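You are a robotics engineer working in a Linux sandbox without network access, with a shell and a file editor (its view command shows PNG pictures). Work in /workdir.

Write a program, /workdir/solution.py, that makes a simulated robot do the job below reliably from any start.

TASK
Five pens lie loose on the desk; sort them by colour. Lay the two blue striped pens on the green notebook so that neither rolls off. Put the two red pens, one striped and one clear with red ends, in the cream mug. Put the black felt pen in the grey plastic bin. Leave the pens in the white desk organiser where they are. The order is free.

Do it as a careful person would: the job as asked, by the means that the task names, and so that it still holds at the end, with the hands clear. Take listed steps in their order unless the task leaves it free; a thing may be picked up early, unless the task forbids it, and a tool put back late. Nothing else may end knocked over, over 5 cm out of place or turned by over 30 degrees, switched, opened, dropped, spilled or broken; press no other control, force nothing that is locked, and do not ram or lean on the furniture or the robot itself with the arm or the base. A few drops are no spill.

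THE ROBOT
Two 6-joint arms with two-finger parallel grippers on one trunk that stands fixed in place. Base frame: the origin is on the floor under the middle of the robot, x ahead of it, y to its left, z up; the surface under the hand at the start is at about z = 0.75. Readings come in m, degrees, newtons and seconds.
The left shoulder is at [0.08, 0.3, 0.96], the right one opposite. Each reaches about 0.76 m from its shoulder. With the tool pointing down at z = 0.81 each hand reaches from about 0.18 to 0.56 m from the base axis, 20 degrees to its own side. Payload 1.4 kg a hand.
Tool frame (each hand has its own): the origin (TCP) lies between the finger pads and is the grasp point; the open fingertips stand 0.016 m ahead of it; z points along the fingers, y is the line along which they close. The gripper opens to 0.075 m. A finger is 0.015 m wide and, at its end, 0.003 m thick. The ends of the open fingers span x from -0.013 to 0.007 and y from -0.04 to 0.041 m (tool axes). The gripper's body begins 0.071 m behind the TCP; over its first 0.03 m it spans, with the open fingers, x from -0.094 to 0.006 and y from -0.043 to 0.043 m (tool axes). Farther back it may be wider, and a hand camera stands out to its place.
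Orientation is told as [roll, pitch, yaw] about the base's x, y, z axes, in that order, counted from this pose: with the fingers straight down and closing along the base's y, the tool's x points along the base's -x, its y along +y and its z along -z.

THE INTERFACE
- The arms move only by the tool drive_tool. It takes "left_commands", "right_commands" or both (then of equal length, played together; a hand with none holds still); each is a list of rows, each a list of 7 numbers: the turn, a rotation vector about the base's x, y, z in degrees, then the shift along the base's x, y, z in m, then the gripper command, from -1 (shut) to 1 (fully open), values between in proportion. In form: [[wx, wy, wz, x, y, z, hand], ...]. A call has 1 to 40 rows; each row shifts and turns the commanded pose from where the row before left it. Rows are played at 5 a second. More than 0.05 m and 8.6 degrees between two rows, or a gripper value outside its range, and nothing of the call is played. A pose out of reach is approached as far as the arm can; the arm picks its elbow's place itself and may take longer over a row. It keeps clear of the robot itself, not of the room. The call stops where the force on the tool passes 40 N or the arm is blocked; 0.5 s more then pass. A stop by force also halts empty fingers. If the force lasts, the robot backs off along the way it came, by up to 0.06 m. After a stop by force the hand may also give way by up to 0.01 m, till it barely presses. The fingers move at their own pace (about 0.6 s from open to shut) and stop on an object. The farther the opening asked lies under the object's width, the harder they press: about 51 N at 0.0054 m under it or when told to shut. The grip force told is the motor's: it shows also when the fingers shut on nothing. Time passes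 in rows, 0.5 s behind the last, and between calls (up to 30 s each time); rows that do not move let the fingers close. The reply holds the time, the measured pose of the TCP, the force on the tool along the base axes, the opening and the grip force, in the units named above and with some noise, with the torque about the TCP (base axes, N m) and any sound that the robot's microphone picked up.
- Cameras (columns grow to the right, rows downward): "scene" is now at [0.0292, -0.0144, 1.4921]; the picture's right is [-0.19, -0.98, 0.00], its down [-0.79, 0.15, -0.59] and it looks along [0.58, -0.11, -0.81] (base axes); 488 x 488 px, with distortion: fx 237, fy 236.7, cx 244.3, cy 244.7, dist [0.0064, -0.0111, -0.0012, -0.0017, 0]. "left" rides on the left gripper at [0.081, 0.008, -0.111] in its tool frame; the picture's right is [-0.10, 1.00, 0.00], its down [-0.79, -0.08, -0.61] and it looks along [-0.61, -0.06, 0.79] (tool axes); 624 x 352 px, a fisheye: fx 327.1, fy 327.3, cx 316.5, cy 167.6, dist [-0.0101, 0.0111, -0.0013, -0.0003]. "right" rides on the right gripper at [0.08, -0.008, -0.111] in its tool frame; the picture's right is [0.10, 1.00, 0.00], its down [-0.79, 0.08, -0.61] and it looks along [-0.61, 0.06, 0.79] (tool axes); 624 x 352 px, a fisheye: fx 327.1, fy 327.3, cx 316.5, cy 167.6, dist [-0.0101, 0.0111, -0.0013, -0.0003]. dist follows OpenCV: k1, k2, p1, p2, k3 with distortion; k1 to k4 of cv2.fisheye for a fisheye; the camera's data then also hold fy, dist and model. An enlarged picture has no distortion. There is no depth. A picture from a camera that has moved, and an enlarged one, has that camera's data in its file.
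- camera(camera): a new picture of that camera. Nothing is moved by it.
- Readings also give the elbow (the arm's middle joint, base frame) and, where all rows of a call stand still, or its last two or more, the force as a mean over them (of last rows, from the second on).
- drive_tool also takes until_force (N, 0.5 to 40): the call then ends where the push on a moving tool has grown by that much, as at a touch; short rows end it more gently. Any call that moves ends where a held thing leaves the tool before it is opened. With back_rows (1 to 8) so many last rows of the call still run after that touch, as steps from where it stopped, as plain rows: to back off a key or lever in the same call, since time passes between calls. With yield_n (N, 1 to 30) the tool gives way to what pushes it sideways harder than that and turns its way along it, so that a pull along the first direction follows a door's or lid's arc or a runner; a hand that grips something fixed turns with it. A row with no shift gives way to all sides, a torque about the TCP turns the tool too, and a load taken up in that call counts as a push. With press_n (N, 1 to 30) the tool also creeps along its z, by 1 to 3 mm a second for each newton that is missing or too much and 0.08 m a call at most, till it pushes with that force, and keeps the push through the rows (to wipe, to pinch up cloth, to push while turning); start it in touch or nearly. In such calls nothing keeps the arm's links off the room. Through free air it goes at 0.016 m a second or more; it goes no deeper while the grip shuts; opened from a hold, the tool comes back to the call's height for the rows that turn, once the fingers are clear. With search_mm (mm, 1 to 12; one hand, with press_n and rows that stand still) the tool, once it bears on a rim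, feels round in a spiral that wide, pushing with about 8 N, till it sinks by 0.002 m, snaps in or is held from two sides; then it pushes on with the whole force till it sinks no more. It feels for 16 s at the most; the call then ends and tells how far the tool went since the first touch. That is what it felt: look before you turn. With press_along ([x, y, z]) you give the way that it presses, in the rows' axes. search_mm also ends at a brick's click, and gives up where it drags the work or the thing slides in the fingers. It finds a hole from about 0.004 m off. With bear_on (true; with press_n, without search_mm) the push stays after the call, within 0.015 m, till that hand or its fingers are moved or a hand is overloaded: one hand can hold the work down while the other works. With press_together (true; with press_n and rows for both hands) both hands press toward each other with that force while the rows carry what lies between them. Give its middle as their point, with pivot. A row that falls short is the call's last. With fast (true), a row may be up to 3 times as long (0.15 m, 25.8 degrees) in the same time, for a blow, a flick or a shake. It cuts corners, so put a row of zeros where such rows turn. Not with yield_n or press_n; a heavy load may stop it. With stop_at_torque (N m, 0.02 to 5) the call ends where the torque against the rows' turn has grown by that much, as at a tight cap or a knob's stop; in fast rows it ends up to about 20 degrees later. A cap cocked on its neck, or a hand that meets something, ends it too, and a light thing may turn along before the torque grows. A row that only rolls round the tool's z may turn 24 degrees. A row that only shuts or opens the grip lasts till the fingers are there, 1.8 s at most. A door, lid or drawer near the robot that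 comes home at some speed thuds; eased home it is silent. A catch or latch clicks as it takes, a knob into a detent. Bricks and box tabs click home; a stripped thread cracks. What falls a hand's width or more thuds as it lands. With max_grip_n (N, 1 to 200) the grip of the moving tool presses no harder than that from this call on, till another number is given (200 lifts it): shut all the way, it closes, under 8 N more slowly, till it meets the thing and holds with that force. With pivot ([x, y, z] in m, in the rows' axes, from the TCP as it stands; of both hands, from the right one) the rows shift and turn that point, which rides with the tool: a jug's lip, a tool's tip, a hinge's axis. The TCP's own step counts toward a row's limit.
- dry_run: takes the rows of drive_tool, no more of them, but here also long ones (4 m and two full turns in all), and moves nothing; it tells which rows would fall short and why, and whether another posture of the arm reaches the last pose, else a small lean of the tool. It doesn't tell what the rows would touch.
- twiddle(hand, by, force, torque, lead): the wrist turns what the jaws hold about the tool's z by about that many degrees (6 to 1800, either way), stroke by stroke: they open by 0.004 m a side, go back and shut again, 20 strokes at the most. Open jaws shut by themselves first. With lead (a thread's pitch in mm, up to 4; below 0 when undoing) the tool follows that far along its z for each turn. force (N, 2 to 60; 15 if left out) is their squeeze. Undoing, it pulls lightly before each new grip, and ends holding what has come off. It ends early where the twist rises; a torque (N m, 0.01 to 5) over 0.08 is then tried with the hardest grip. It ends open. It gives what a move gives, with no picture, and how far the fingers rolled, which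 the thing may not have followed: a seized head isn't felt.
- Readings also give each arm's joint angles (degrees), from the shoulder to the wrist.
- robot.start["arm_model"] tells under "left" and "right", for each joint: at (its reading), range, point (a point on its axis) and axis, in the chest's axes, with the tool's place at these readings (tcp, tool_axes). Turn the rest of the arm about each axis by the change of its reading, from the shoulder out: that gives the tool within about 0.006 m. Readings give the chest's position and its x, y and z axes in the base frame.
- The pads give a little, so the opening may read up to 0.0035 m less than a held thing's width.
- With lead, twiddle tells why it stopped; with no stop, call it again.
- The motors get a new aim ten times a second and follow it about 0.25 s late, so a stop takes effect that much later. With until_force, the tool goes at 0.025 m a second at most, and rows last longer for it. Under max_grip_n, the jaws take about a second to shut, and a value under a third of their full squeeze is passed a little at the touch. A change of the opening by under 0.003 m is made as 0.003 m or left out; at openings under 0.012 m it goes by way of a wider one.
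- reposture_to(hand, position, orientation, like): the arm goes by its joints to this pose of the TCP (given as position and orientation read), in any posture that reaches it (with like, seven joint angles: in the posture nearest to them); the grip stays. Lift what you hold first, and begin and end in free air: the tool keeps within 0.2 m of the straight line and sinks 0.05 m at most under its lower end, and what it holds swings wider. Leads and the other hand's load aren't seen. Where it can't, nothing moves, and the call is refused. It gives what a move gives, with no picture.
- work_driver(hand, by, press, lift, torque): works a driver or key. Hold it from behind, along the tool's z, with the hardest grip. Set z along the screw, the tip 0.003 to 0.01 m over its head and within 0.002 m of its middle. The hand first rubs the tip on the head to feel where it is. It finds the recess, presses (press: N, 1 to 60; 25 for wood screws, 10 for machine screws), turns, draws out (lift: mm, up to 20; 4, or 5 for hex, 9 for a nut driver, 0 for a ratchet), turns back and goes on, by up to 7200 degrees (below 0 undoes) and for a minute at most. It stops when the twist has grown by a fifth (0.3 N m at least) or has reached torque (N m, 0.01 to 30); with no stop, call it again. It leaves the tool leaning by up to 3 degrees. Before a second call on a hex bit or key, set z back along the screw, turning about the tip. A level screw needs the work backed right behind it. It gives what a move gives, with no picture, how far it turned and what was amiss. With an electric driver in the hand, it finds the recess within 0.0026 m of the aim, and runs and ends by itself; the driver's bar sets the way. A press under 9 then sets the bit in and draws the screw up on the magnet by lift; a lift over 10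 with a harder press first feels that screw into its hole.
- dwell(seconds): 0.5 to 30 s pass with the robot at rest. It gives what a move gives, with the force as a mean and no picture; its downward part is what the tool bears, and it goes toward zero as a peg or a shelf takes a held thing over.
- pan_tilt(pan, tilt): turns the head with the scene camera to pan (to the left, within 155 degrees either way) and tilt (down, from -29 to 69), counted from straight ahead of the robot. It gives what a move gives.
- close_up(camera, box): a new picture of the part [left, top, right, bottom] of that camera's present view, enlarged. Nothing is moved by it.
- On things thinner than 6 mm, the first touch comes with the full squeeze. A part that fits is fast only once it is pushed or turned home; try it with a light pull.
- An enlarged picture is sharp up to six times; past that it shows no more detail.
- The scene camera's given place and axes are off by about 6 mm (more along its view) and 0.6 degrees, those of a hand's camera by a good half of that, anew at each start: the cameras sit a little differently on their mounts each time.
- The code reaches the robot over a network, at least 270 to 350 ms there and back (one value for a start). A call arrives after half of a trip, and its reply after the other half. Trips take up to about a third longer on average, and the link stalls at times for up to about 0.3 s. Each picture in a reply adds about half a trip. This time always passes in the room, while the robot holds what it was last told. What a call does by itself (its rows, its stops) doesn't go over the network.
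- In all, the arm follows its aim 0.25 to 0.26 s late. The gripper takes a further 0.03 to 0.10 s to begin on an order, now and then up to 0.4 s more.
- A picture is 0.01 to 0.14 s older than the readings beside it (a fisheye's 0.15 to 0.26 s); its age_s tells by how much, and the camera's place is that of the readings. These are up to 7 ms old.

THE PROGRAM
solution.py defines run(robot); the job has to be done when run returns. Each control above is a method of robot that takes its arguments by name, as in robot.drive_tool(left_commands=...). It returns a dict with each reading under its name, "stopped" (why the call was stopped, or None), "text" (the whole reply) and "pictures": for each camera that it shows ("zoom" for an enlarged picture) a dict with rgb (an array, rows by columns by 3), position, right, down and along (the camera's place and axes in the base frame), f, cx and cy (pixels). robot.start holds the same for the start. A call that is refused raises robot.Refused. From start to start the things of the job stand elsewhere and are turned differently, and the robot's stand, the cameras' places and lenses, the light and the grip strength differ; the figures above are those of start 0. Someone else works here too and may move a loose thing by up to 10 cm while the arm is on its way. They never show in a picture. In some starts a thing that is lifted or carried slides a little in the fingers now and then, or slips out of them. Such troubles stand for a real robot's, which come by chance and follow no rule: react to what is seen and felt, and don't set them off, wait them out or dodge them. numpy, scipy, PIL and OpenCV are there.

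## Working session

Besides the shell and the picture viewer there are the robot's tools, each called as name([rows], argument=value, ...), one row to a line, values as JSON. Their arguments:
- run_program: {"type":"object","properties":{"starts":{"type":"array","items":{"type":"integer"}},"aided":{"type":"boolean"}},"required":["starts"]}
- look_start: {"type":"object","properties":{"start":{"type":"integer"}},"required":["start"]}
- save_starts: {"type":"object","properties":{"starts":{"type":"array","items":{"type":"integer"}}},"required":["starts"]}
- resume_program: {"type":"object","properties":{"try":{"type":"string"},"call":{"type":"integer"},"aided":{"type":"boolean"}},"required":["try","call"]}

Start 0 reads:
clock: 0.0
left_position: [0.397, 0.2977, 0.8951]
left_orientation: [-0.4, 0.0, -0.5]
left_contact_force: [-0.2, -0.2, 0.6]
left_moment: [0.02, -0.04, -0.01]
left_grip_width: 0.075
left_gripper_force: 0.0
left_joint angles: [0.2, 26.1, 0.0, 91.8, 62.1, 89.6, -0.2]
left_elbow: [0.1961, 0.2991, 1.197]
right_position: [0.4007, -0.2995, 0.8896]
right_orientation: [-0.3, -0.6, 0.5]
right_contact_force: [-0.5, -0.7, 0.9]
right_moment: [0.0, -0.01, 0.01]
right_grip_width: 0.075
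right_gripper_force: 0.0
right_joint angles: [0.3, 26.7, 0.0, 92.1, 60.6, 90.3, -0.2]
right_elbow: [0.199, -0.299, 1.1958]
chest position: [-0.0, 0.0, 0.9601]
chest axes: [[1.0, 0.0, 0.0], [0.0, 1.0, 0.0], [0.0, 0.0, 1.0]]
head pan, tilt: [-10.8, 54.0]
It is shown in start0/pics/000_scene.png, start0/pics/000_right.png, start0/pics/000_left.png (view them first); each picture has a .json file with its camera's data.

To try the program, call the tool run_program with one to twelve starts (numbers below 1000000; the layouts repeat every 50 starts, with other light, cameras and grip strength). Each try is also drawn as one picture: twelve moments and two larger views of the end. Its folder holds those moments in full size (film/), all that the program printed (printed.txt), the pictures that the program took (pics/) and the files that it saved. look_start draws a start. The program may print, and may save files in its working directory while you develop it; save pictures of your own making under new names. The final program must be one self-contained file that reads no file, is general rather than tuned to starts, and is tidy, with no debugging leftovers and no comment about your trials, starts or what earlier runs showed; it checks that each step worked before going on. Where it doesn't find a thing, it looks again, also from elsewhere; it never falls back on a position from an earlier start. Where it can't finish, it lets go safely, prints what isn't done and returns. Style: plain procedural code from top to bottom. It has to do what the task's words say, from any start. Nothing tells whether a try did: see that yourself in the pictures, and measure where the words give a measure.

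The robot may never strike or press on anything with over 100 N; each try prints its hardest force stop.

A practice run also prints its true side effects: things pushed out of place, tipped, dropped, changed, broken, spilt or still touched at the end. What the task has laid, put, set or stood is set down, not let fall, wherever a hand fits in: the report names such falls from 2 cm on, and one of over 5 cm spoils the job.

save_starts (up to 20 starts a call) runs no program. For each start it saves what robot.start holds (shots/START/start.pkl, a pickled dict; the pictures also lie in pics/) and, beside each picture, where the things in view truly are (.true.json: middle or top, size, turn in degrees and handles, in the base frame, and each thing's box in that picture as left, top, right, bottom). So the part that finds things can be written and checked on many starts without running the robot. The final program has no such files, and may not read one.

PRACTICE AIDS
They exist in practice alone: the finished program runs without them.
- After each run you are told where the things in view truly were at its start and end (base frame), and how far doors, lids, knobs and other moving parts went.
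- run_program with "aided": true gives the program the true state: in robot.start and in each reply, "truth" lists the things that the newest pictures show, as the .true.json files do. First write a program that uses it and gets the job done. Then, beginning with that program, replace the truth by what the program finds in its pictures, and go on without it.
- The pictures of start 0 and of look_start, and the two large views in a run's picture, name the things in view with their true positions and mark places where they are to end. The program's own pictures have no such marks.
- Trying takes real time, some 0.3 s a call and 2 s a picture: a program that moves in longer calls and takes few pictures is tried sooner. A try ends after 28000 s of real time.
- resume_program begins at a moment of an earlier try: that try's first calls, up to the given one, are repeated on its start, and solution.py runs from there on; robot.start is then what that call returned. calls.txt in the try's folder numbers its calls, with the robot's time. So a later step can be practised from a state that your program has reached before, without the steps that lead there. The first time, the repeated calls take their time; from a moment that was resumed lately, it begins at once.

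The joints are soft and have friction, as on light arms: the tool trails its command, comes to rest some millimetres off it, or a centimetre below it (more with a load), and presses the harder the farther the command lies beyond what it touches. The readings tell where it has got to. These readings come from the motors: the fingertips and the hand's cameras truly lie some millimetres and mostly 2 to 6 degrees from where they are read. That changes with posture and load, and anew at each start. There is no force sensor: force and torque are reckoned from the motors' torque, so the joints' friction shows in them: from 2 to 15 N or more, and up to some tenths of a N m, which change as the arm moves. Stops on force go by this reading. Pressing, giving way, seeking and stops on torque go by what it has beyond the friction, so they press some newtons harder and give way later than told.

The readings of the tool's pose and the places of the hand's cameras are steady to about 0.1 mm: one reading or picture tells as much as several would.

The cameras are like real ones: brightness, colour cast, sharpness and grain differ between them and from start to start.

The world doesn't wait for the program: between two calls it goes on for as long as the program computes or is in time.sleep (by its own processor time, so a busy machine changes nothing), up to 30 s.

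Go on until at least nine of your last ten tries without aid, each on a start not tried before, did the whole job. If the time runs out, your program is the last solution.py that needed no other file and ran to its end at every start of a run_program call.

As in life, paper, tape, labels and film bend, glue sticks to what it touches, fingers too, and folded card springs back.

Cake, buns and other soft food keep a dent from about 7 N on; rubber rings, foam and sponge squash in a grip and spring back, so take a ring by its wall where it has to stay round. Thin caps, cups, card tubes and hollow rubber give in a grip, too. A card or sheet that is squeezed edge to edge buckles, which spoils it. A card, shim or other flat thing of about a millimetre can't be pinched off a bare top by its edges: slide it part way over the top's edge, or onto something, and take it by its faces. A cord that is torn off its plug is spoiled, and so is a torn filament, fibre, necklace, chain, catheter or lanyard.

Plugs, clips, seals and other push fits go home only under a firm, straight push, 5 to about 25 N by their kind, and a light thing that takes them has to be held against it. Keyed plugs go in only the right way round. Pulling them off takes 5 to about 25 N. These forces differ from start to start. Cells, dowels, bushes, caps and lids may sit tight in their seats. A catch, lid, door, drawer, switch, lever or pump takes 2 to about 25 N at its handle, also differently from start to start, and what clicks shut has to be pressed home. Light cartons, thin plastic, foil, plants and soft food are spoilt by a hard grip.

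```bash
cd /workdir; ls -laR . | head -50; cat start0/pics/*.json; nproc; python3 -V; pip list 2>/dev/null | head -60
```

```text
.:
total 16
drwxr-xr-x  4 agent agent 4096 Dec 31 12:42 .
drwxr-xr-x 22 root  root  4096 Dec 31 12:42 ..
drwxr-xr-x  2 agent agent 4096 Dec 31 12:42 pics
drwxr-xr-x  3 agent agent 4096 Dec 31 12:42 start0

./pics:
total 8
drwxr-xr-x 2 agent agent 4096 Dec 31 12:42 .
drwxr-xr-x 4 agent agent 4096 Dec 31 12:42 ..

./start0:
total 12
drwxr-xr-x 3 agent agent 4096 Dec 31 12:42 .
drwxr-xr-x 4 agent agent 4096 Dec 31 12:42 ..
drwxr-xr-x 2 agent agent 4096 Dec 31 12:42 pics

./start0/pics:
total 1056
drwxr-xr-x 2 agent agent   4096 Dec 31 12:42 .
drwxr-xr-x 3 agent agent   4096 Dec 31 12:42 ..
-rw-r--r-- 1 agent agent    274 Jan  1  1970 000_left.json
-rw-r--r-- 1 agent agent 356711 Jan  1  1970 000_left.png
-rw-r--r-- 1 agent agent    277 Jan  1  1970 000_right.json
-rw-r--r-- 1 agent agent 360984 Jan  1  1970 000_right.png
-rw-r--r-- 1 agent agent    280 Jan  1  1970 000_scene.json
-rw-r--r-- 1 agent agent 335579 Jan  1  1970 000_scene.png
{"position": [0.3167, 0.307, 1.006], "right": [0.106, 0.9944, -0.007], "down": [0.7857, -0.0795, 0.6134], "along": [0.6093, -0.0705, -0.7898], "f": 327.1, "cx": 316.5, "cy": 167.6, "fy": 327.3, "dist": [-0.0101, 0.0111, -0.0013, -0.0003], "model": "fisheye", "age_s": 0.185}{"position": [0.3191, -0.3072, 1.0012], "right": [-0.1063, 0.9943, -0.0068], "down": [0.7798, 0.0877, 0.6199], "along": [0.617, 0.0607, -0.7846], "f": 327.1, "cx": 316.5, "cy": 167.6, "fy": 327.3, "dist": [-0.0101, 0.0111, -0.0013, -0.0003], "model": "fisheye", "age_s": 0.236}{"position": [0.0292, -0.0144, 1.4921], "right": [-0.1876, -0.9822, 0.0], "down": [-0.7946, 0.1518, -0.5879], "along": [0.5775, -0.1103, -0.8089], "f": 237.0, "cx": 244.3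, "cy": 244.7, "fy": 236.7, "dist": [0.0064, -0.0111, -0.0012, -0.0017, 0], "model": "radial", "age_s": 0.036}2
Python 3.13.15
```

View /workdir/start0/pics/000_scene.png

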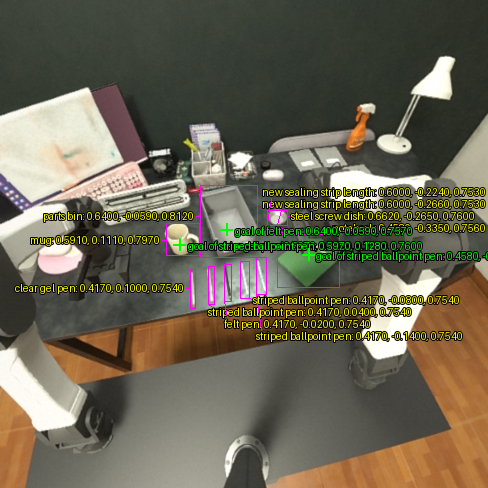

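View /workdir/start0/pics/000_right.png

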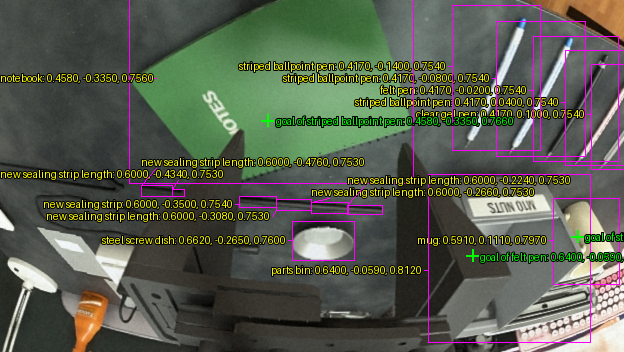

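View /workdir/start0/pics/000_left.png

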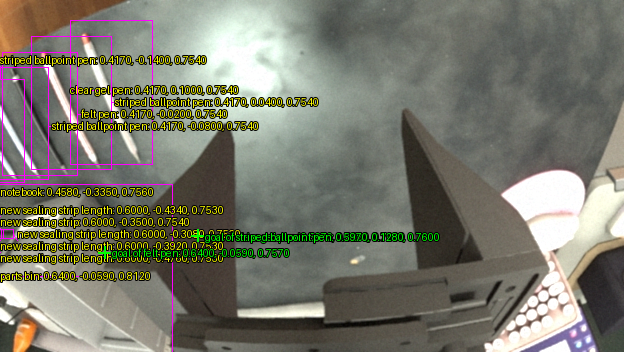

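save_starts(starts=[0,1,2,3,4,5,6,7,8,9,10,11,12,13,14,15,16,17,18,19])

```text
shots/0: start.pkl, pics/000_scene.true.json, pics/000_right.true.json, pics/000_left.true.json
shots/1: start.pkl, pics/000_scene.true.json, pics/000_right.true.json, pics/000_left.true.json
shots/2: start.pkl, pics/000_scene.true.json, pics/000_right.true.json, pics/000_left.true.json
shots/3: start.pkl, pics/000_scene.true.json, pics/000_right.true.json, pics/000_left.true.json
shots/4: start.pkl, pics/000_scene.true.json, pics/000_right.true.json, pics/000_left.true.json
shots/5: start.pkl, pics/000_scene.true.json, pics/000_right.true.json, pics/000_left.true.json
shots/6: start.pkl, pics/000_scene.true.json, pics/000_right.true.json, pics/000_left.true.json
shots/7: start.pkl, pics/000_scene.true.json, pics/000_right.true.json, pics/000_left.true.json
shots/8: start.pkl, pics/000_scene.true.json, pics/000_right.true.json, pics/000_left.true.json
shots/9: start.pkl, pics/000_scene.true.json, pics/000_right.true.json, pics/000_left.true.json
shots/10: start.pkl, pics/000_scene.true.json, pics/000_right.true.json, pics/000_left.true.json
shots/11: start.pkl, pics/000_scene.true.json, pics/000_right.true.json, pics/000_left.true.json
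shots/12: start.pkl, pics/000_scene.true.json, pics/000_right.true.json, pics/000_left.true.json
shots/13: start.pkl, pics/000_scene.true.json, pics/000_right.true.json, pics/000_left.true.json
shots/14: start.pkl, pics/000_scene.true.json, pics/000_right.true.json, pics/000_left.true.json
shots/15: start.pkl, pics/000_scene.true.json, pics/000_right.true.json, pics/000_left.true.json
shots/16: start.pkl, pics/000_scene.true.json, pics/000_right.true.json, pics/000_left.true.json
shots/17: start.pkl, pics/000_scene.true.json, pics/000_right.true.json, pics/000_left.true.json
shots/18: start.pkl, pics/000_scene.true.json, pics/000_right.true.json, pics/000_left.true.json
shots/19: start.pkl, pics/000_scene.true.json, pics/000_right.true.json, pics/000_left.true.json
```

```bash
cd /workdir; ls -R shots | head -40; python3 -c "import cv2,scipy,numpy;print(cv2.__version__,scipy.__version__,numpy.__version__)"; free -g
```

```text
shots:
0
1
10
11
12
13
14
15
16
17
18
19
2
3
4
5
6
7
8
9

shots/0:
pics
start.pkl

shots/0/pics:
000_left.json
000_left.png
000_left.true.json
000_right.json
000_right.png
000_right.true.json
000_scene.json
000_scene.png
000_scene.true.json

shots/1:
pics
start.pkl
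4.12.0 1.16.1 2.3.5
               total        used        free      shared  buff/cache   available
Mem:               3           0           3           0           0           3
Swap:              0           0           0
```

```bash
cd /workdir; cat shots/0/pics/000_scene.true.json; echo; python3 -c "
import pickle
s=pickle.load(open('shots/0/start.pkl','rb'))
for k,v in s.items():
    if k=='pictures':
        for c,p in v.items(): print(c,{a:(b.shape if a=='rgb' else b) for a,b in p.items()})
    else: print(k,':',v)
"
```

```text
{"time_s": 0.0, "things": [{"name": "clear gel pen", "centre": [0.417, 0.1, 0.754], "size": [0.008, 0.008, 0.146], "yaw": -90.0, "tilt": 90, "foot_top_z": [0.75, 0.758], "box": [190, 269, 195, 308]}, {"name": "mug", "centre": [0.591, 0.111, 0.797], "size": [0.116, 0.078, 0.095], "yaw": -111.0, "tilt": 0, "foot_top_z": [0.75, 0.845], "handles": [[0.571, 0.061, 0.805]], "box": [166, 223, 199, 255]}, {"name": "striped ballpoint pen", "centre": [0.417, 0.04, 0.754], "size": [0.008, 0.008, 0.146], "yaw": -90.0, "tilt": 90, "foot_top_z": [0.75, 0.758], "box": [208, 266, 214, 304]}, {"name": "felt pen", "centre": [0.417, -0.02, 0.754], "size": [0.008, 0.008, 0.146], "yaw": -90.0, "tilt": 90, "foot_top_z": [0.75, 0.758], "box": [224, 264, 231, 301]}, {"name": "parts bin", "centre": [0.64, -0.059, 0.812], "size": [0.15, 0.235, 0.125], "yaw": -82.0, "tilt": 0, "foot_top_z": [0.75, 0.875], "handles": [[0.527, -0.075, 0.815]], "box": [200, 185, 257, 257]}, {"name": "striped ballpoint pen", "centre": [0.417, -0.08, 0.754], "size": [0.008, 0.008, 0.146], "yaw": -90.0, "tilt": 90, "foot_top_z": [0.75, 0.758], "box": [240, 261, 249, 298]}, {"name": "notebook", "centre": [0.458, -0.335, 0.756], "size": [0.155, 0.21, 0.013], "yaw": -150.0, "tilt": 0, "foot_top_z":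 [0.75, 0.763], "box": [277, 234, 339, 287]}, {"name": "striped ballpoint pen", "centre": [0.417, -0.14, 0.754], "size": [0.008, 0.008, 0.146], "yaw": -90.0, "tilt": 90, "foot_top_z": [0.75, 0.758], "box": [256, 257, 266, 294]}, {"name": "new sealing strip length", "centre": [0.6, -0.308, 0.753], "moves": "turns", "axis": [1.0, 0.0, 0.0], "pivot": [0.6, -0.329, 0.753], "now": 0.0, "shut_open": [0.0, 50.0]}, {"name": "new sealing strip length", "centre": [0.6, -0.266, 0.753], "moves": "turns", "axis": [1.0, 0.0, 0.0], "pivot": [0.6, -0.287, 0.753], "now": -0.0, "shut_open": [0.0, 50.0], "box": [276, 228, 287, 232]}, {"name": "new sealing strip", "centre": [0.6, -0.35, 0.754], "size": [0.041, 0.008, 0.007], "yaw": -90.0, "tilt": 0, "foot_top_z": [0.75, 0.757]}, {"name": "new sealing strip length", "centre": [0.6, -0.224, 0.753], "moves": "turns", "axis": [1.0, 0.0, 0.0], "pivot": [0.6, -0.245, 0.753], "now": -0.0, "shut_open": [0.0, 50.0], "box": [266, 230, 276, 234]}, {"name": "new sealing strip length", "centre": [0.6, -0.392, 0.753], "moves": "turns", "axis": [-1.0, 0.0, 0.0], "pivot": [0.6, -0.371, 0.753], "now": 0.0, "shut_open": [0.0, 50.0]}, {"name": "new sealing strip length", "centre": [0.6, -0.434, 0.753], "moves": "turns", "axis": [-1.0, 0.0, 0.0], "pivot": [0.6, -0.413, 0.753], "now": -0.0, "shut_open": [0.0, 50.0]}, {"name": "steel screw dish", "centre": [0.662, -0.265, 0.76], "size": [0.08, 0.076, 0.02], "yaw": -90.0, "tilt": 0, "foot_top_z": [0.75, 0.77], "box": [267, 210, 287, 225]}, {"name": "new sealing strip length", "centre": [0.6, -0.476, 0.753], "moves": "turns", "axis": [-1.0, 0.0, 0.0], "pivot": [0.6, -0.455, 0.753], "now": -0.0, "shut_open": [0.0, 50.0]}]}
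stopped : None
text : clock: 0.0
left_position: [0.397, 0.2977, 0.8951]
left_orientation: [-0.4, 0.0, -0.5]
left_contact_force: [-0.2, -0.2, 0.6]
left_moment: [0.02, -0.04, -0.01]
left_grip_width: 0.075
left_gripper_force: 0.0
left_joint angles: [0.2, 26.1, 0.0, 91.8, 62.1, 89.6, -0.2]
left_elbow: [0.1961, 0.2991, 1.197]
right_position: [0.4007, -0.2995, 0.8896]
right_orientation: [-0.3, -0.6, 0.5]
right_contact_force: [-0.5, -0.7, 0.9]
right_moment: [0.0, -0.01, 0.01]
right_grip_width: 0.075
right_gripper_force: 0.0
right_joint angles: [0.3, 26.7, 0.0, 92.1, 60.6, 90.3, -0.2]
right_elbow: [0.199, -0.299, 1.1958]
chest position: [-0.0, 0.0, 0.9601]
chest axes: [[1.0, 0.0, 0.0], [0.0, 1.0, 0.0], [0.0, 0.0, 1.0]]
head pan, tilt: [-10.8, 54.0]
clock : 0.0
left_position : [0.397, 0.2977, 0.8951]
left_orientation : [-0.4, 0.0, -0.5]
left_contact_force : [-0.2, -0.2, 0.6]
left_moment : [0.02, -0.04, -0.01]
left_grip_width : 0.075
left_gripper_force : 0.0
left_joint angles : [0.2, 26.1, 0.0, 91.8, 62.1, 89.6, -0.2]
left_elbow : [0.1961, 0.2991, 1.197]
right_position : [0.4007, -0.2995, 0.8896]
right_orientation : [-0.3, -0.6, 0.5]
right_contact_force : [-0.5, -0.7, 0.9]
right_moment : [0.0, -0.01, 0.01]
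right_grip_width : 0.075
right_gripper_force : 0.0
right_joint angles : [0.3, 26.7, 0.0, 92.1, 60.6, 90.3, -0.2]
right_elbow : [0.199, -0.299, 1.1958]
chest position : [-0.0, 0.0, 0.9601]
chest axes : [[1.0, 0.0, 0.0], [0.0, 1.0, 0.0], [0.0, 0.0, 1.0]]
head pan, tilt : [-10.8, 54.0]
scene {'position': array([ 0.0292, -0.0144,  1.4921]), 'right': array([-0.1876, -0.9822,  0.    ]), 'down': array([-0.7946,  0.1518, -0.5879]), 'along': array([ 0.5775, -0.1103, -0.8089]), 'f': 237.0, 'cx': 244.3, 'cy': 244.7, 'fy': 236.7, 'dist': array([ 0.0064, -0.0111, -0.0012, -0.0017,  0.    ]), 'model': 'radial', 'age_s': 0.036, 'rgb': (488, 488, 3)}
right {'position': array([ 0.3191, -0.3072,  1.0012]), 'right': array([-0.1063,  0.9943, -0.0068]), 'down': array([0.7798, 0.0877, 0.6199]), 'along': array([ 0.617 ,  0.0607, -0.7846]), 'f': 327.1, 'cx': 316.5, 'cy': 167.6, 'fy': 327.3, 'dist': array([-0.0101,  0.0111, -0.0013, -0.0003]), 'model': 'fisheye', 'age_s': 0.236, 'rgb': (352, 624, 3)}
left {'position': array([0.3167, 0.307 , 1.006 ]), 'right': array([ 0.106 ,  0.9944, -0.007 ]), 'down': array([ 0.7857, -0.0795,  0.6134]), 'along': array([ 0.6093, -0.0705, -0.7898]), 'f': 327.1, 'cx': 316.5, 'cy': 167.6, 'fy': 327.3, 'dist': array([-0.0101,  0.0111, -0.0013, -0.0003]), 'model': 'fisheye', 'age_s': 0.185, 'rgb': (352, 624, 3)}
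arm_model : {'left': {'at': [0.25, 26.11, 0.0, 91.78, 62.07, 89.6, -0.22], 'range': [[-148.0, 173.0], [-88.0, 118.0], [0.0, 0.0], [2.0, 175.0], [-88.0, 88.0], [2.0, 178.0], [-118.0, 118.0]], 'point': [[0.06, 0.3, -0.0409], [0.08, 0.2999, 0.0], [0.08, 0.2999, 0.0], [0.1962, 0.2994, 0.2371], [0.4408, 0.2983, 0.1755], [0.4803, 0.2982, 0.1015], [0.4409, 0.2981, 0.0662]], 'axis': [[0.0, 0.0, -1.0], [0.0044, 1.0, 0.0], [0.0, 0.0, 0.0], [0.0044, 1.0, 0.0], [0.0044, 1.0, 0.0], [1.0, -0.0044, 0.0007], [-0.0007, 0.0069, 1.0]], 'slides': [False, False, False, False, False, False, False], 'tcp': [0.397, 0.2976, -0.0648], 'tool_axes': [[-1.0, 0.0082, -0.0008], [0.0082, 0.9999, -0.0069], [0.0007, -0.0069, -1.0]]}, 'right': {'at': [0.28, 26.69, 0.0, 92.11, 60.59, 90.33, -0.23], 'range': [[-148.0, 173.0], [-88.0, 118.0], [0.0, 0.0], [2.0, 175.0], [-88.0, 88.0], [2.0, 178.0], [-118.0, 118.0]], 'point': [[0.06, -0.3, -0.0409], [0.08, -0.2999, 0.0], [0.08, -0.2999, 0.0], [0.1986, -0.2993, 0.2359], [0.4422, -0.2981, 0.1704], [0.4825, -0.2979, 0.0968], [0.4433, -0.2983, 0.0611]], 'axis': [[0.0, 0.0, 1.0], [-0.0049, 1.0, 0.0], [0.0, 0.0, 0.0], [-0.0049, 1.0, 0.0], [-0.0049, 1.0, 0.0], [-0.9999, -0.0049, -0.0106], [0.0106, -0.0056, -0.9999]], 'slides': [False, False, False, False, False, False, False], 'tcp': [0.4007, -0.2994, -0.0704], 'tool_axes': [[-0.9999, -0.0089, -0.0106], [-0.0089, 0.9999, -0.0057], [0.0106, -0.0056, -0.9999]]}}
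```

```bash
cd /workdir; python3 -c "
import json,pickle
for i in range(20):
    s=pickle.load(open(f'shots/{i}/start.pkl','rb'))
    th={}
    print('---',i,s['head pan, tilt'],s['chest position'],s['left_position'],s['right_position'])
    seen=set()
    for c in ['scene','left','right']:
        for t in json.load(open(f'shots/{i}/pics/000_{c}.true.json'))['things']:
            if 'length' in t['name']: continue
            k=(t['name'],tuple(t['centre']))
            if k in seen: continue
            seen.add(k)
            print('   ',t['name'],t['centre'],t.get('size'),t.get('yaw'),t.get('foot_top_z'))
" | head -230
```

```text
--- 0 [-10.8, 54.0] [-0.0, 0.0, 0.9601] [0.397, 0.2977, 0.8951] [0.4007, -0.2995, 0.8896]
    clear gel pen [0.417, 0.1, 0.754] [0.008, 0.008, 0.146] -90.0 [0.75, 0.758]
    mug [0.591, 0.111, 0.797] [0.116, 0.078, 0.095] -111.0 [0.75, 0.845]
    striped ballpoint pen [0.417, 0.04, 0.754] [0.008, 0.008, 0.146] -90.0 [0.75, 0.758]
    felt pen [0.417, -0.02, 0.754] [0.008, 0.008, 0.146] -90.0 [0.75, 0.758]
    parts bin [0.64, -0.059, 0.812] [0.15, 0.235, 0.125] -82.0 [0.75, 0.875]
    striped ballpoint pen [0.417, -0.08, 0.754] [0.008, 0.008, 0.146] -90.0 [0.75, 0.758]
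    notebook [0.458, -0.335, 0.756] [0.155, 0.21, 0.013] -150.0 [0.75, 0.763]
    striped ballpoint pen [0.417, -0.14, 0.754] [0.008, 0.008, 0.146] -90.0 [0.75, 0.758]
    new sealing strip [0.6, -0.35, 0.754] [0.041, 0.008, 0.007] -90.0 [0.75, 0.757]
    steel screw dish [0.662, -0.265, 0.76] [0.08, 0.076, 0.02] -90.0 [0.75, 0.77]
--- 1 [-10.6, 68.7] [-0.0002, 0.0, 0.9601] [0.3978, 0.301, 0.8847] [0.3975, -0.2993, 0.8845]
    clear gel pen [0.317, 0.15, 0.754] [0.008, 0.008, 0.146] -90.0 [0.75, 0.758]
    mug [0.542, 0.259, 0.797] [0.116, 0.078, 0.095] -52.0 [0.75, 0.845]
    striped ballpoint pen [0.317, 0.09, 0.754] [0.008, 0.008, 0.146] -90.0 [0.75, 0.758]
    felt pen [0.317, 0.03, 0.754] [0.008, 0.008, 0.146] -90.0 [0.75, 0.758]
    parts bin [0.54, 0.038, 0.812] [0.15, 0.235, 0.125] 175.0 [0.75, 0.875]
    striped ballpoint pen [0.317, -0.03, 0.754] [0.008, 0.008, 0.146] -90.0 [0.75, 0.758]
    notebook [0.331, -0.323, 0.756] [0.155, 0.21, 0.013] -165.0 [0.75, 0.763]
    striped ballpoint pen [0.317, -0.09, 0.754] [0.008, 0.008, 0.146] -90.0 [0.75, 0.758]
    new sealing strip [0.5, -0.3, 0.754] [0.041, 0.008, 0.007] -90.0 [0.75, 0.757]
    steel screw dish [0.562, -0.215, 0.76] [0.08, 0.076, 0.02] -90.0 [0.75, 0.77]
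--- 2 [-7.9, 59.2] [-0.0, 0.0, 0.9598] [0.3962, 0.3037, 0.8858] [0.3975, -0.3025, 0.8845]
    clear gel pen [0.317, 0.15, 0.754] [0.008, 0.008, 0.146] -90.0 [0.75, 0.758]
    mug [0.551, 0.275, 0.797] [0.116, 0.078, 0.095] 157.0 [0.75, 0.845]
    striped ballpoint pen [0.317, 0.09, 0.754] [0.008, 0.008, 0.146] -90.0 [0.75, 0.758]
    felt pen [0.317, 0.03, 0.754] [0.008, 0.008, 0.146] -90.0 [0.75, 0.758]
    parts bin [0.531, -0.037, 0.812] [0.15, 0.235, 0.125] 180.0 [0.75, 0.875]
    striped ballpoint pen [0.317, -0.03, 0.754] [0.008, 0.008, 0.146] -90.0 [0.75, 0.758]
    notebook [0.338, -0.355, 0.756] [0.155, 0.21, 0.013] 88.0 [0.75, 0.763]
    striped ballpoint pen [0.317, -0.09, 0.754] [0.008, 0.008, 0.146] -90.0 [0.75, 0.758]
    new sealing strip [0.5, -0.3, 0.754] [0.041, 0.008, 0.007] -90.0 [0.75, 0.757]
    steel screw dish [0.562, -0.215, 0.76] [0.08, 0.076, 0.02] -90.0 [0.75, 0.77]
--- 3 [-6.9, 62.4] [0.0001, -0.0001, 0.96] [0.3973, 0.3028, 0.8847] [0.3995, -0.3002, 0.8842]
    clear gel pen [0.367, 0.15, 0.754] [0.008, 0.008, 0.146] -90.0 [0.75, 0.758]
    mug [0.651, 0.208, 0.797] [0.116, 0.078, 0.095] 81.0 [0.75, 0.845]
    striped ballpoint pen [0.367, 0.09, 0.754] [0.008, 0.008, 0.146] -90.0 [0.75, 0.758]
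    felt pen [0.367, 0.03, 0.754] [0.008, 0.008, 0.146] -90.0 [0.75, 0.758]
    parts bin [0.611, -0.068, 0.812] [0.15, 0.235, 0.125] 83.0 [0.75, 0.875]
    striped ballpoint pen [0.367, -0.03, 0.754] [0.008, 0.008, 0.146] -90.0 [0.75, 0.758]
    notebook [0.389, -0.326, 0.756] [0.155, 0.21, 0.013] 37.0 [0.75, 0.763]
    striped ballpoint pen [0.367, -0.09, 0.754] [0.008, 0.008, 0.146] -90.0 [0.75, 0.758]
    new sealing strip [0.55, -0.3, 0.754] [0.041, 0.008, 0.007] -90.0 [0.75, 0.757]
    steel screw dish [0.612, -0.215, 0.76] [0.08, 0.076, 0.02] -90.0 [0.75, 0.77]
    power lead connector [0.66, -0.32, 0.755] [0.018, 0.01, 0.04] 0.0 [0.75, 0.761]
--- 4 [-7.3, 61.0] [0.0, -0.0, 0.96] [0.3973, 0.2975, 0.8853] [0.3968, -0.2996, 0.8845]
    clear gel pen [0.317, 0.15, 0.754] [0.008, 0.008, 0.146] -90.0 [0.75, 0.758]
    mug [0.555, 0.213, 0.797] [0.116, 0.078, 0.095] -5.0 [0.75, 0.845]
    striped ballpoint pen [0.317, 0.09, 0.754] [0.008, 0.008, 0.146] -90.0 [0.75, 0.758]
    felt pen [0.317, 0.03, 0.754] [0.008, 0.008, 0.146] -90.0 [0.75, 0.758]
    parts bin [0.595, 0.001, 0.812] [0.15, 0.235, 0.125] 67.0 [0.75, 0.875]
    striped ballpoint pen [0.317, -0.03, 0.754] [0.008, 0.008, 0.146] -90.0 [0.75, 0.758]
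    notebook [0.33, -0.209, 0.756] [0.155, 0.21, 0.013] -96.0 [0.75, 0.763]
    striped ballpoint pen [0.317, -0.09, 0.754] [0.008, 0.008, 0.146] -90.0 [0.75, 0.758]
    new sealing strip [0.5, -0.3, 0.754] [0.041, 0.008, 0.007] -90.0 [0.75, 0.757]
    steel screw dish [0.562, -0.215, 0.76] [0.08, 0.076, 0.02] -90.0 [0.75, 0.77]
--- 5 [-9.2, 57.5] [0.0001, 0.0, 0.9599] [0.3967, 0.303, 0.885] [0.3977, -0.3003, 0.8834]
    clear gel pen [0.367, 0.15, 0.754] [0.008, 0.008, 0.146] -90.0 [0.75, 0.758]
    mug [0.549, 0.226, 0.797] [0.116, 0.078, 0.095] 61.0 [0.75, 0.845]
    striped ballpoint pen [0.367, 0.09, 0.754] [0.008, 0.008, 0.146] -90.0 [0.75, 0.758]
    felt pen [0.367, 0.03, 0.754] [0.008, 0.008, 0.146] -90.0 [0.75, 0.758]
    parts bin [0.6, 0.03, 0.812] [0.15, 0.235, 0.125] -90.0 [0.75, 0.875]
    striped ballpoint pen [0.367, -0.03, 0.754] [0.008, 0.008, 0.146] -90.0 [0.75, 0.758]
    notebook [0.4, -0.232, 0.756] [0.155, 0.21, 0.013] -111.0 [0.75, 0.763]
    striped ballpoint pen [0.367, -0.09, 0.754] [0.008, 0.008, 0.146] -90.0 [0.75, 0.758]
    new sealing strip [0.55, -0.3, 0.754] [0.041, 0.008, 0.007] -90.0 [0.75, 0.757]
    steel screw dish [0.612, -0.215, 0.76] [0.08, 0.076, 0.02] -90.0 [0.75, 0.77]
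--- 6 [-3.8, 64.8] [-0.0, -0.0001, 0.9601] [0.3982, 0.2975, 0.8857] [0.398, -0.2977, 0.8842]
    clear gel pen [0.367, 0.15, 0.754] [0.008, 0.008, 0.146] -90.0 [0.75, 0.758]
    mug [0.54, 0.328, 0.797] [0.116, 0.078, 0.095] -41.0 [0.75, 0.845]
    striped ballpoint pen [0.367, 0.09, 0.754] [0.008, 0.008, 0.146] -90.0 [0.75, 0.758]
    felt pen [0.367, 0.03, 0.754] [0.008, 0.008, 0.146] -90.0 [0.75, 0.758]
    parts bin [0.563, 0.022, 0.812] [0.15, 0.235, 0.125] 173.0 [0.75, 0.875]
    striped ballpoint pen [0.367, -0.03, 0.754] [0.008, 0.008, 0.146] -90.0 [0.75, 0.758]
    notebook [0.38, -0.278, 0.756] [0.155, 0.21, 0.013] -118.0 [0.75, 0.763]
    striped ballpoint pen [0.367, -0.09, 0.754] [0.008, 0.008, 0.146] -90.0 [0.75, 0.758]
    new sealing strip [0.55, -0.3, 0.754] [0.041, 0.008, 0.007] -90.0 [0.75, 0.757]
    steel screw dish [0.612, -0.215, 0.76] [0.08, 0.076, 0.02] -90.0 [0.75, 0.77]
--- 7 [-2.3, 49.9] [-0.0001, -0.0001, 0.9599] [0.3937, 0.3031, 0.8919] [0.3983, -0.3025, 0.8843]
    clear gel pen [0.417, 0.15, 0.754] [0.008, 0.008, 0.146] -90.0 [0.75, 0.758]
    mug [0.685, 0.247, 0.797] [0.116, 0.078, 0.095] -90.0 [0.75, 0.845]
    striped ballpoint pen [0.417, 0.09, 0.754] [0.008, 0.008, 0.146] -90.0 [0.75, 0.758]
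    felt pen [0.417, 0.03, 0.754] [0.008, 0.008, 0.146] -90.0 [0.75, 0.758]
    parts bin [0.649, -0.033, 0.812] [0.15, 0.235, 0.125] 105.0 [0.75, 0.875]
    striped ballpoint pen [0.417, -0.03, 0.754] [0.008, 0.008, 0.146] -90.0 [0.75, 0.758]
    notebook [0.406, -0.249, 0.756] [0.155, 0.21, 0.013] 7.0 [0.75, 0.763]
    striped ballpoint pen [0.417, -0.09, 0.754] [0.008, 0.008, 0.146] -90.0 [0.75, 0.758]
    new sealing strip [0.6, -0.3, 0.754] [0.041, 0.008, 0.007] -90.0 [0.75, 0.757]
    steel screw dish [0.662, -0.215, 0.76] [0.08, 0.076, 0.02] -90.0 [0.75, 0.77]
    power lead connector [0.71, -0.32, 0.755] [0.018, 0.01, 0.04] 0.0 [0.75, 0.761]
--- 8 [-8.8, 56.6] [0.0002, 0.0, 0.9598] [0.3977, 0.2997, 0.8855] [0.3972, -0.301, 0.8849]
    clear gel pen [0.417, 0.2, 0.754] [0.008, 0.008, 0.146] -90.0 [0.75, 0.758]
    mug [0.667, 0.266, 0.797] [0.116, 0.078, 0.095] 130.0 [0.75, 0.845]
    striped ballpoint pen [0.417, 0.14, 0.754] [0.008, 0.008, 0.146] -90.0 [0.75, 0.758]
    felt pen [0.417, 0.08, 0.754] [0.008, 0.008, 0.146] -90.0 [0.75, 0.758]
    parts bin [0.609, 0.03, 0.812] [0.15, 0.235, 0.125] -13.0 [0.75, 0.875]
    striped ballpoint pen [0.417, 0.02, 0.754] [0.008, 0.008, 0.146] -90.0 [0.75, 0.758]
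    notebook [0.43, -0.255, 0.756] [0.155, 0.21, 0.013] -144.0 [0.75, 0.763]
    striped ballpoint pen [0.417, -0.04, 0.754] [0.008, 0.008, 0.146] -90.0 [0.75, 0.758]
    new sealing strip [0.6, -0.25, 0.754] [0.041, 0.008, 0.007] -90.0 [0.75, 0.757]
    steel screw dish [0.662, -0.165, 0.76] [0.08, 0.076, 0.02] -90.0 [0.75, 0.77]
--- 9 [-17.1, 54.2] [0.0001, -0.0001, 0.9599] [0.3972, 0.2976, 0.8854] [0.3941, -0.2982, 0.8843]
    clear gel pen [0.367, 0.1, 0.754] [0.008, 0.008, 0.146] -90.0 [0.75, 0.758]
    mug [0.579, 0.222, 0.797] [0.116, 0.078, 0.095] -15.0 [0.75, 0.845]
    striped ballpoint pen [0.367, 0.04, 0.754] [0.008, 0.008, 0.146] -90.0 [0.75, 0.758]
    felt pen [0.367, -0.02, 0.754] [0.008, 0.008, 0.146] -90.0 [0.75, 0.758]
    parts bin [0.568, -0.046, 0.812] [0.15, 0.235, 0.125] 170.0 [0.75, 0.875]
    striped ballpoint pen [0.367, -0.08, 0.754] [0.008, 0.008, 0.146] -90.0 [0.75, 0.758]
    notebook [0.398, -0.387, 0.756] [0.155, 0.21, 0.013] 29.0 [0.75, 0.763]
    striped ballpoint pen [0.367, -0.14, 0.754] [0.008, 0.008, 0.146] -90.0 [0.75, 0.758]
    new sealing strip [0.55, -0.35, 0.754] [0.041, 0.008, 0.007] -90.0 [0.75, 0.757]
    steel screw dish [0.612, -0.265, 0.76] [0.08, 0.076, 0.02] -90.0 [0.75, 0.77]
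--- 10 [-17.8, 65.0] [-0.0001, -0.0001, 0.9601] [0.3966, 0.3016, 0.8853] [0.3977, -0.3009, 0.8844]
    clear gel pen [0.367, 0.1, 0.754] [0.008, 0.008, 0.146] -90.0 [0.75, 0.758]
    mug [0.592, 0.219, 0.797] [0.116, 0.078, 0.095] -86.0 [0.75, 0.845]
    striped ballpoint pen [0.367, 0.04, 0.754] [0.008, 0.008, 0.146] -90.0 [0.75, 0.758]
    felt pen [0.367, -0.02, 0.754] [0.008, 0.008, 0.146] -90.0 [0.75, 0.758]
    parts bin [0.623, -0.086, 0.812] [0.15, 0.235, 0.125] -120.0 [0.75, 0.875]
    striped ballpoint pen [0.367, -0.08, 0.754] [0.008, 0.008, 0.146] -90.0 [0.75, 0.758]
    notebook [0.384, -0.441, 0.756] [0.155, 0.21, 0.013] 88.0 [0.75, 0.763]
    striped ballpoint pen [0.367, -0.14, 0.754] [0.008, 0.008, 0.146] -90.0 [0.75, 0.758]
    new sealing strip [0.55, -0.35, 0.754] [0.041, 0.008, 0.007] -90.0 [0.75, 0.757]
    steel screw dish [0.612, -0.265, 0.76] [0.08, 0.076, 0.02] -90.0 [0.75, 0.77]
--- 11 [-9.5, 58.3] [0.0, 0.0, 0.96] [0.3999, 0.2999, 0.8854] [0.3974, -0.3004, 0.8843]
    clear gel pen [0.367, 0.15, 0.754] [0.008, 0.008, 0.146] -90.0 [0.75, 0.758]
    mug [0.56, 0.22, 0.797] [0.116, 0.078, 0.095] -142.0 [0.75, 0.845]
    striped ballpoint pen [0.367, 0.09, 0.754] [0.008, 0.008, 0.146] -90.0 [0.75, 0.758]
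    felt pen [0.367, 0.03, 0.754] [0.008, 0.008, 0.146] -90.0 [0.75, 0.758]
    parts bin [0.651, -0.02, 0.812] [0.15, 0.235, 0.125] -70.0 [0.75, 0.875]
    striped ballpoint pen [0.367, -0.03, 0.754] [0.008, 0.008, 0.146] -90.0 [0.75, 0.758]
    notebook [0.35, -0.366, 0.756] [0.155, 0.21, 0.013] 0.0 [0.75, 0.763]
    striped ballpoint pen [0.367, -0.09, 0.754] [0.008, 0.008, 0.146] -90.0 [0.75, 0.758]
    new sealing strip [0.55, -0.3, 0.754] [0.041, 0.008, 0.007] -90.0 [0.75, 0.757]
    steel screw dish [0.612, -0.215, 0.76] [0.08, 0.076, 0.02] -90.0 [0.75, 0.77]
--- 12 [-5.0, 56.4] [-0.0, -0.0002, 0.9601] [0.3976, 0.3005, 0.8846] [0.3975, -0.3028, 0.8843]
    clear gel pen [0.417, 0.15, 0.754] [0.008, 0.008, 0.146] -90.0 [0.75, 0.758]
    mug [0.587, 0.333, 0.797] [0.116, 0.078, 0.095] 108.0 [0.75, 0.845]
    striped ballpoint pen [0.417, 0.09, 0.754] [0.008, 0.008, 0.146] -90.0 [0.75, 0.758]
    felt pen [0.417, 0.03, 0.754] [0.008, 0.008, 0.146] -90.0 [0.75, 0.758]
    parts bin [0.722, -0.034, 0.812] [0.15, 0.235, 0.125] 60.0 [0.75, 0.875]
    striped ballpoint pen [0.417, -0.03, 0.754] [0.008, 0.008, 0.146] -90.0 [0.75, 0.758]
    notebook [0.456, -0.295, 0.756] [0.155, 0.21, 0.013] 15.0 [0.75, 0.763]
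    striped ballpoint pen [0.417, -0.09, 0.754] [0.008, 0.008, 0.146] -90.0 [0.75, 0.758]
    new sealing strip [0.6, -0.3, 0.754] [0.041, 0.008, 0.007] -90.0 [0.75, 0.757]
    steel screw dish [0.662, -0.215, 0.76] [0.08, 0.076, 0.02] -90.0 [0.75, 0.77]
--- 13 [-13.9, 56.1] [-0.0, -0.0, 0.96] [0.3972, 0.2977, 0.8851] [0.3976, -0.2995, 0.8844]
    clear gel pen [0.317, 0.15, 0.754] [0.008, 0.008, 0.146] -90.0 [0.75, 0.758]
    mug [0.509, 0.243, 0.797] [0.116, 0.078, 0.095] -56.0 [0.75, 0.845]
    striped ballpoint pen [0.317, 0.09, 0.754] [0.008, 0.008, 0.146] -90.0 [0.75, 0.758]
    felt pen [0.317, 0.03, 0.754] [0.008, 0.008, 0.146] -90.0 [0.75, 0.758]
    parts bin [0.632, -0.04, 0.812] [0.15, 0.235, 0.125] 81.0 [0.75, 0.875]
    striped ballpoint pen [0.317, -0.03, 0.754] [0.008, 0.008, 0.146] -90.0 [0.75, 0.758]
    notebook [0.343, -0.401, 0.756] [0.155, 0.21, 0.013] -72.0 [0.75, 0.763]
    striped ballpoint pen [0.317, -0.09, 0.754] [0.008, 0.008, 0.146] -90.0 [0.75, 0.758]
    new sealing strip [0.5, -0.3, 0.754] [0.041, 0.008, 0.007] -90.0 [0.75, 0.757]
    steel screw dish [0.562, -0.215, 0.76] [0.08, 0.076, 0.02] -90.0 [0.75, 0.77]
--- 14 [-14.2, 61.3] [-0.0, -0.0001, 0.96] [0.3939, 0.2994, 0.8902] [0.3967, -0.3, 0.8843]
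    clear gel pen [0.417, 0.15, 0.754] [0.008, 0.008, 0.146] -90.0 [0.75, 0.758]
    mug [0.603, 0.196, 0.797] [0.116, 0.078, 0.095] 3.0 [0.75, 0.845]
    striped ballpoint pen [0.417, 0.09, 0.754] [0.008, 0.008, 0.146] -90.0 [0.75, 0.758]
    felt pen [0.417, 0.03, 0.754] [0.008, 0.008, 0.146] -90.0 [0.75, 0.758]
    parts bin [0.62, -0.021, 0.812] [0.15, 0.235, 0.125] -6.0 [0.75, 0.875]
    striped ballpoint pen [0.417, -0.03, 0.754] [0.008, 0.008, 0.146] -90.0 [0.75, 0.758]
    notebook [0.444, -0.307, 0.756] [0.155, 0.21, 0.013] -64.0 [0.75, 0.763]
    striped ballpoint pen [0.417, -0.09, 0.754] [0.008, 0.008, 0.146] -90.0 [0.75, 0.758]
    new sealing strip [0.6, -0.3, 0.754] [0.041, 0.008, 0.007] -90.0 [0.75, 0.757]
    steel screw dish [0.662, -0.215, 0.76] [0.08, 0.076, 0.02] -90.0 [0.75, 0.77]
    power lead connector [0.71, -0.32, 0.755] [0.018, 0.01, 0.04] 0.0 [0.75, 0.761]
--- 15 [-11.7, 60.4] [0.0, -0.0001, 0.96] [0.3967, 0.2974, 0.8846] [0.3972, -0.3025, 0.8844]
    clear gel pen [0.367, 0.1, 0.754] [0.008, 0.008, 0.146] -90.0 [0.75, 0.758]
    mug [0.654, 0.164, 0.797] [0.116, 0.078, 0.095] 85.0 [0.75, 0.845]
    striped ballpoint pen [0.367, 0.04, 0.754] [0.008, 0.008, 0.146] -90.0 [0.75, 0.758]
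    felt pen [0.367, -0.02, 0.754] [0.008, 0.008, 0.146] -90.0 [0.75, 0.758]
    parts bin [0.594, -0.061, 0.812] [0.15, 0.235, 0.125] 77.0 [0.75, 0.875]
    striped ballpoint pen [0.367, -0.08, 0.754] [0.008, 0.008, 0.146] -90.0 [0.75, 0.758]
    notebook [0.416, -0.296, 0.756] [0.155, 0.21, 0.013] -167.0 [0.75, 0.763]
    striped ballpoint pen [0.367, -0.14, 0.754] [0.008, 0.008, 0.146] -90.0 [0.75, 0.758]
    new sealing strip [0.55, -0.35, 0.754] [0.041, 0.008, 0.007] -90.0 [0.75, 0.757]
    steel screw dish [0.612, -0.265, 0.76] [0.08, 0.076, 0.02] -90.0 [0.75, 0.77]
--- 16 [3.1, 56.3] [-0.0001, -0.0, 0.9599] [0.3923, 0.3008, 0.8888] [0.397, -0.3001, 0.8842]
    clear gel pen [0.417, 0.15, 0.754] [0.008, 0.008, 0.146] -90.0 [0.75, 0.758]
    mug [0.604, 0.378, 0.797] [0.116, 0.078, 0.095] 90.0 [0.75, 0.845]
    striped ballpoint pen [0.417, 0.09, 0.754] [0.008, 0.008, 0.146] -90.0 [0.75, 0.758]
    felt pen [0.417, 0.03, 0.754] [0.008, 0.008, 0.146] -90.0 [0.75, 0.758]
    parts bin [0.654, -0.035, 0.812] [0.15, 0.235, 0.125] -78.0 [0.75, 0.875]
    striped ballpoint pen [0.417, -0.03, 0.754] [0.008, 0.008, 0.146] -90.0 [0.75, 0.758]
    notebook [0.422, -0.27, 0.756] [0.155, 0.21, 0.013] -100.0 [0.75, 0.763]
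    striped ballpoint pen [0.417, -0.09, 0.754] [0.008, 0.008, 0.146] -90.0 [0.75, 0.758]
    new sealing strip [0.6, -0.3, 0.754] [0.041, 0.008, 0.007] -90.0 [0.75, 0.757]
    steel screw dish [0.662, -0.215, 0.76] [0.08, 0.076, 0.02] -90.0 [0.75, 0.77]
--- 17 [-4.4, 57.8] [0.0, 0.0001, 0.9599] [0.3979, 0.2996, 0.8856] [0.398, -0.3003, 0.8845]
    clear gel pen [0.367, 0.2, 0.754] [0.008, 0.008, 0.146] -90.0 [0.75, 0.758]
    mug [0.597, 0.332, 0.797] [0.116, 0.078, 0.095] 132.0 [0.75, 0.845]
    striped ballpoint pen [0.367, 0.14, 0.754] [0.008, 0.008, 0.146] -90.0 [0.75, 0.758]
    felt pen [0.367, 0.08, 0.754] [0.008, 0.008, 0.146] -90.0 [0.75, 0.758]
    parts bin [0.571, 0.072, 0.812] [0.15, 0.235, 0.125] -90.0 [0.75, 0.875]
    striped ballpoint pen [0.367, 0.02, 0.754] [0.008, 0.008, 0.146] -90.0 [0.75, 0.758]
    notebook [0.385, -0.304, 0.756] [0.155, 0.21, 0.013] 55.0 [0.75, 0.763]
    striped ballpoint pen [0.367, -0.04, 0.754] [0.008, 0.008, 0.146] -90.0 [0.75, 0.758]
    new sealing strip [0.55, -0.25, 0.754] [0.041, 0.008, 0.007] -90.0 [0.75, 0.757]
    steel screw dish [0.612, -0.165, 0.76] [0.08, 0.076, 0.02] -90.0 [0.75, 0.77]
--- 18 [-12.5, 56.1] [-0.0001, 0.0, 0.9601] [0.3974, 0.2986, 0.8848] [0.3939, -0.3029, 0.8844]
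    clear gel pen [0.367, 0.1, 0.754] [0.008, 0.008, 0.146] -90.0 [0.75, 0.758]
    mug [0.558, 0.209, 0.797] [0.116, 0.078, 0.095] 13.0 [0.75, 0.845]
    striped ballpoint pen [0.367, 0.04, 0.754] [0.008, 0.008, 0.146] -90.0 [0.75, 0.758]
    felt pen [0.367, -0.02, 0.754] [0.008, 0.008, 0.146] -90.0 [0.75, 0.758]
    parts bin [0.582, -0.059, 0.812] [0.15, 0.235, 0.125] -6.0 [0.75, 0.875]
    striped ballpoint pen [0.367, -0.08, 0.754] [0.008, 0.008, 0.146] -90.0 [0.75, 0.758]
    notebook [0.42, -0.459, 0.756] [0.155, 0.21, 0.013] 178.0 [0.75, 0.763]
    striped ballpoint pen [0.367, -0.14, 0.754] [0.008, 0.008, 0.146] -90.0 [0.75, 0.758]
    new sealing strip [0.55, -0.35, 0.754] [0.041, 0.008, 0.007] -90.0 [0.75, 0.757]
    steel screw dish [0.612, -0.265, 0.76] [0.08, 0.076, 0.02] -90.0 [0.75, 0.77]
--- 19 [-11.4, 58.2] [-0.0, 0.0003, 0.96] [0.3979, 0.2972, 0.8856] [0.3983, -0.3002, 0.884]
    clear gel pen [0.417, 0.15, 0.754] [0.008, 0.008, 0.146] -90.0 [0.75, 0.758]
    mug [0.628, 0.2, 0.797] [0.116, 0.078, 0.095] -4.0 [0.75, 0.845]
    striped ballpoint pen [0.417, 0.09, 0.754] [0.008, 0.008, 0.146] -90.0 [0.75, 0.758]
    felt pen [0.417, 0.03, 0.754] [0.008, 0.008, 0.146] -90.0 [0.75, 0.758]
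    parts bin [0.646, -0.005, 0.812] [0.15, 0.235, 0.125] -87.0 [0.75, 0.875]
    striped ballpoint pen [0.417, -0.03, 0.754] [0.008, 0.008, 0.146] -90.0 [0.75, 0.758]
    notebook [0.438, -0.252, 0.756] [0.155, 0.21, 0.013] -9.0 [0.75, 0.763]
    striped ballpoint pen [0.417, -0.09, 0.754] [0.008, 0.008, 0.146] -90.0 [0.75, 0.758]
    new sealing strip [0.6, -0.3, 0.754] [0.041, 0.008, 0.007] -90.0 [0.75, 0.757]
    steel screw dish [0.662, -0.215, 0.76] [0.08, 0.076, 0.02] -90.0 [0.75, 0.77]
    power lead connector [0.71, -0.32, 0.755] [0.018, 0.01, 0.04] 0.0 [0.75, 0.761]
```

```bash
cd /workdir; mkdir -p dev; python3 -c "
import pickle,numpy as np,cv2
for g in range(2):
  ims=[]
  for i in range(g*6,g*6+6):
    s=pickle.load(open(f'shots/{i}/start.pkl','rb'))
    im=s['pictures']['scene']['rgb'][100:380,60:440,::-1]
    ims.append(cv2.resize(im,None,fx=1.7,fy=1.7,interpolation=cv2.INTER_CUBIC))
  cv2.imwrite(f'dev/m{g}.png',np.vstack([np.hstack(ims[:3]),np.hstack(ims[3:])]))
"
```

```text
(no output)
```

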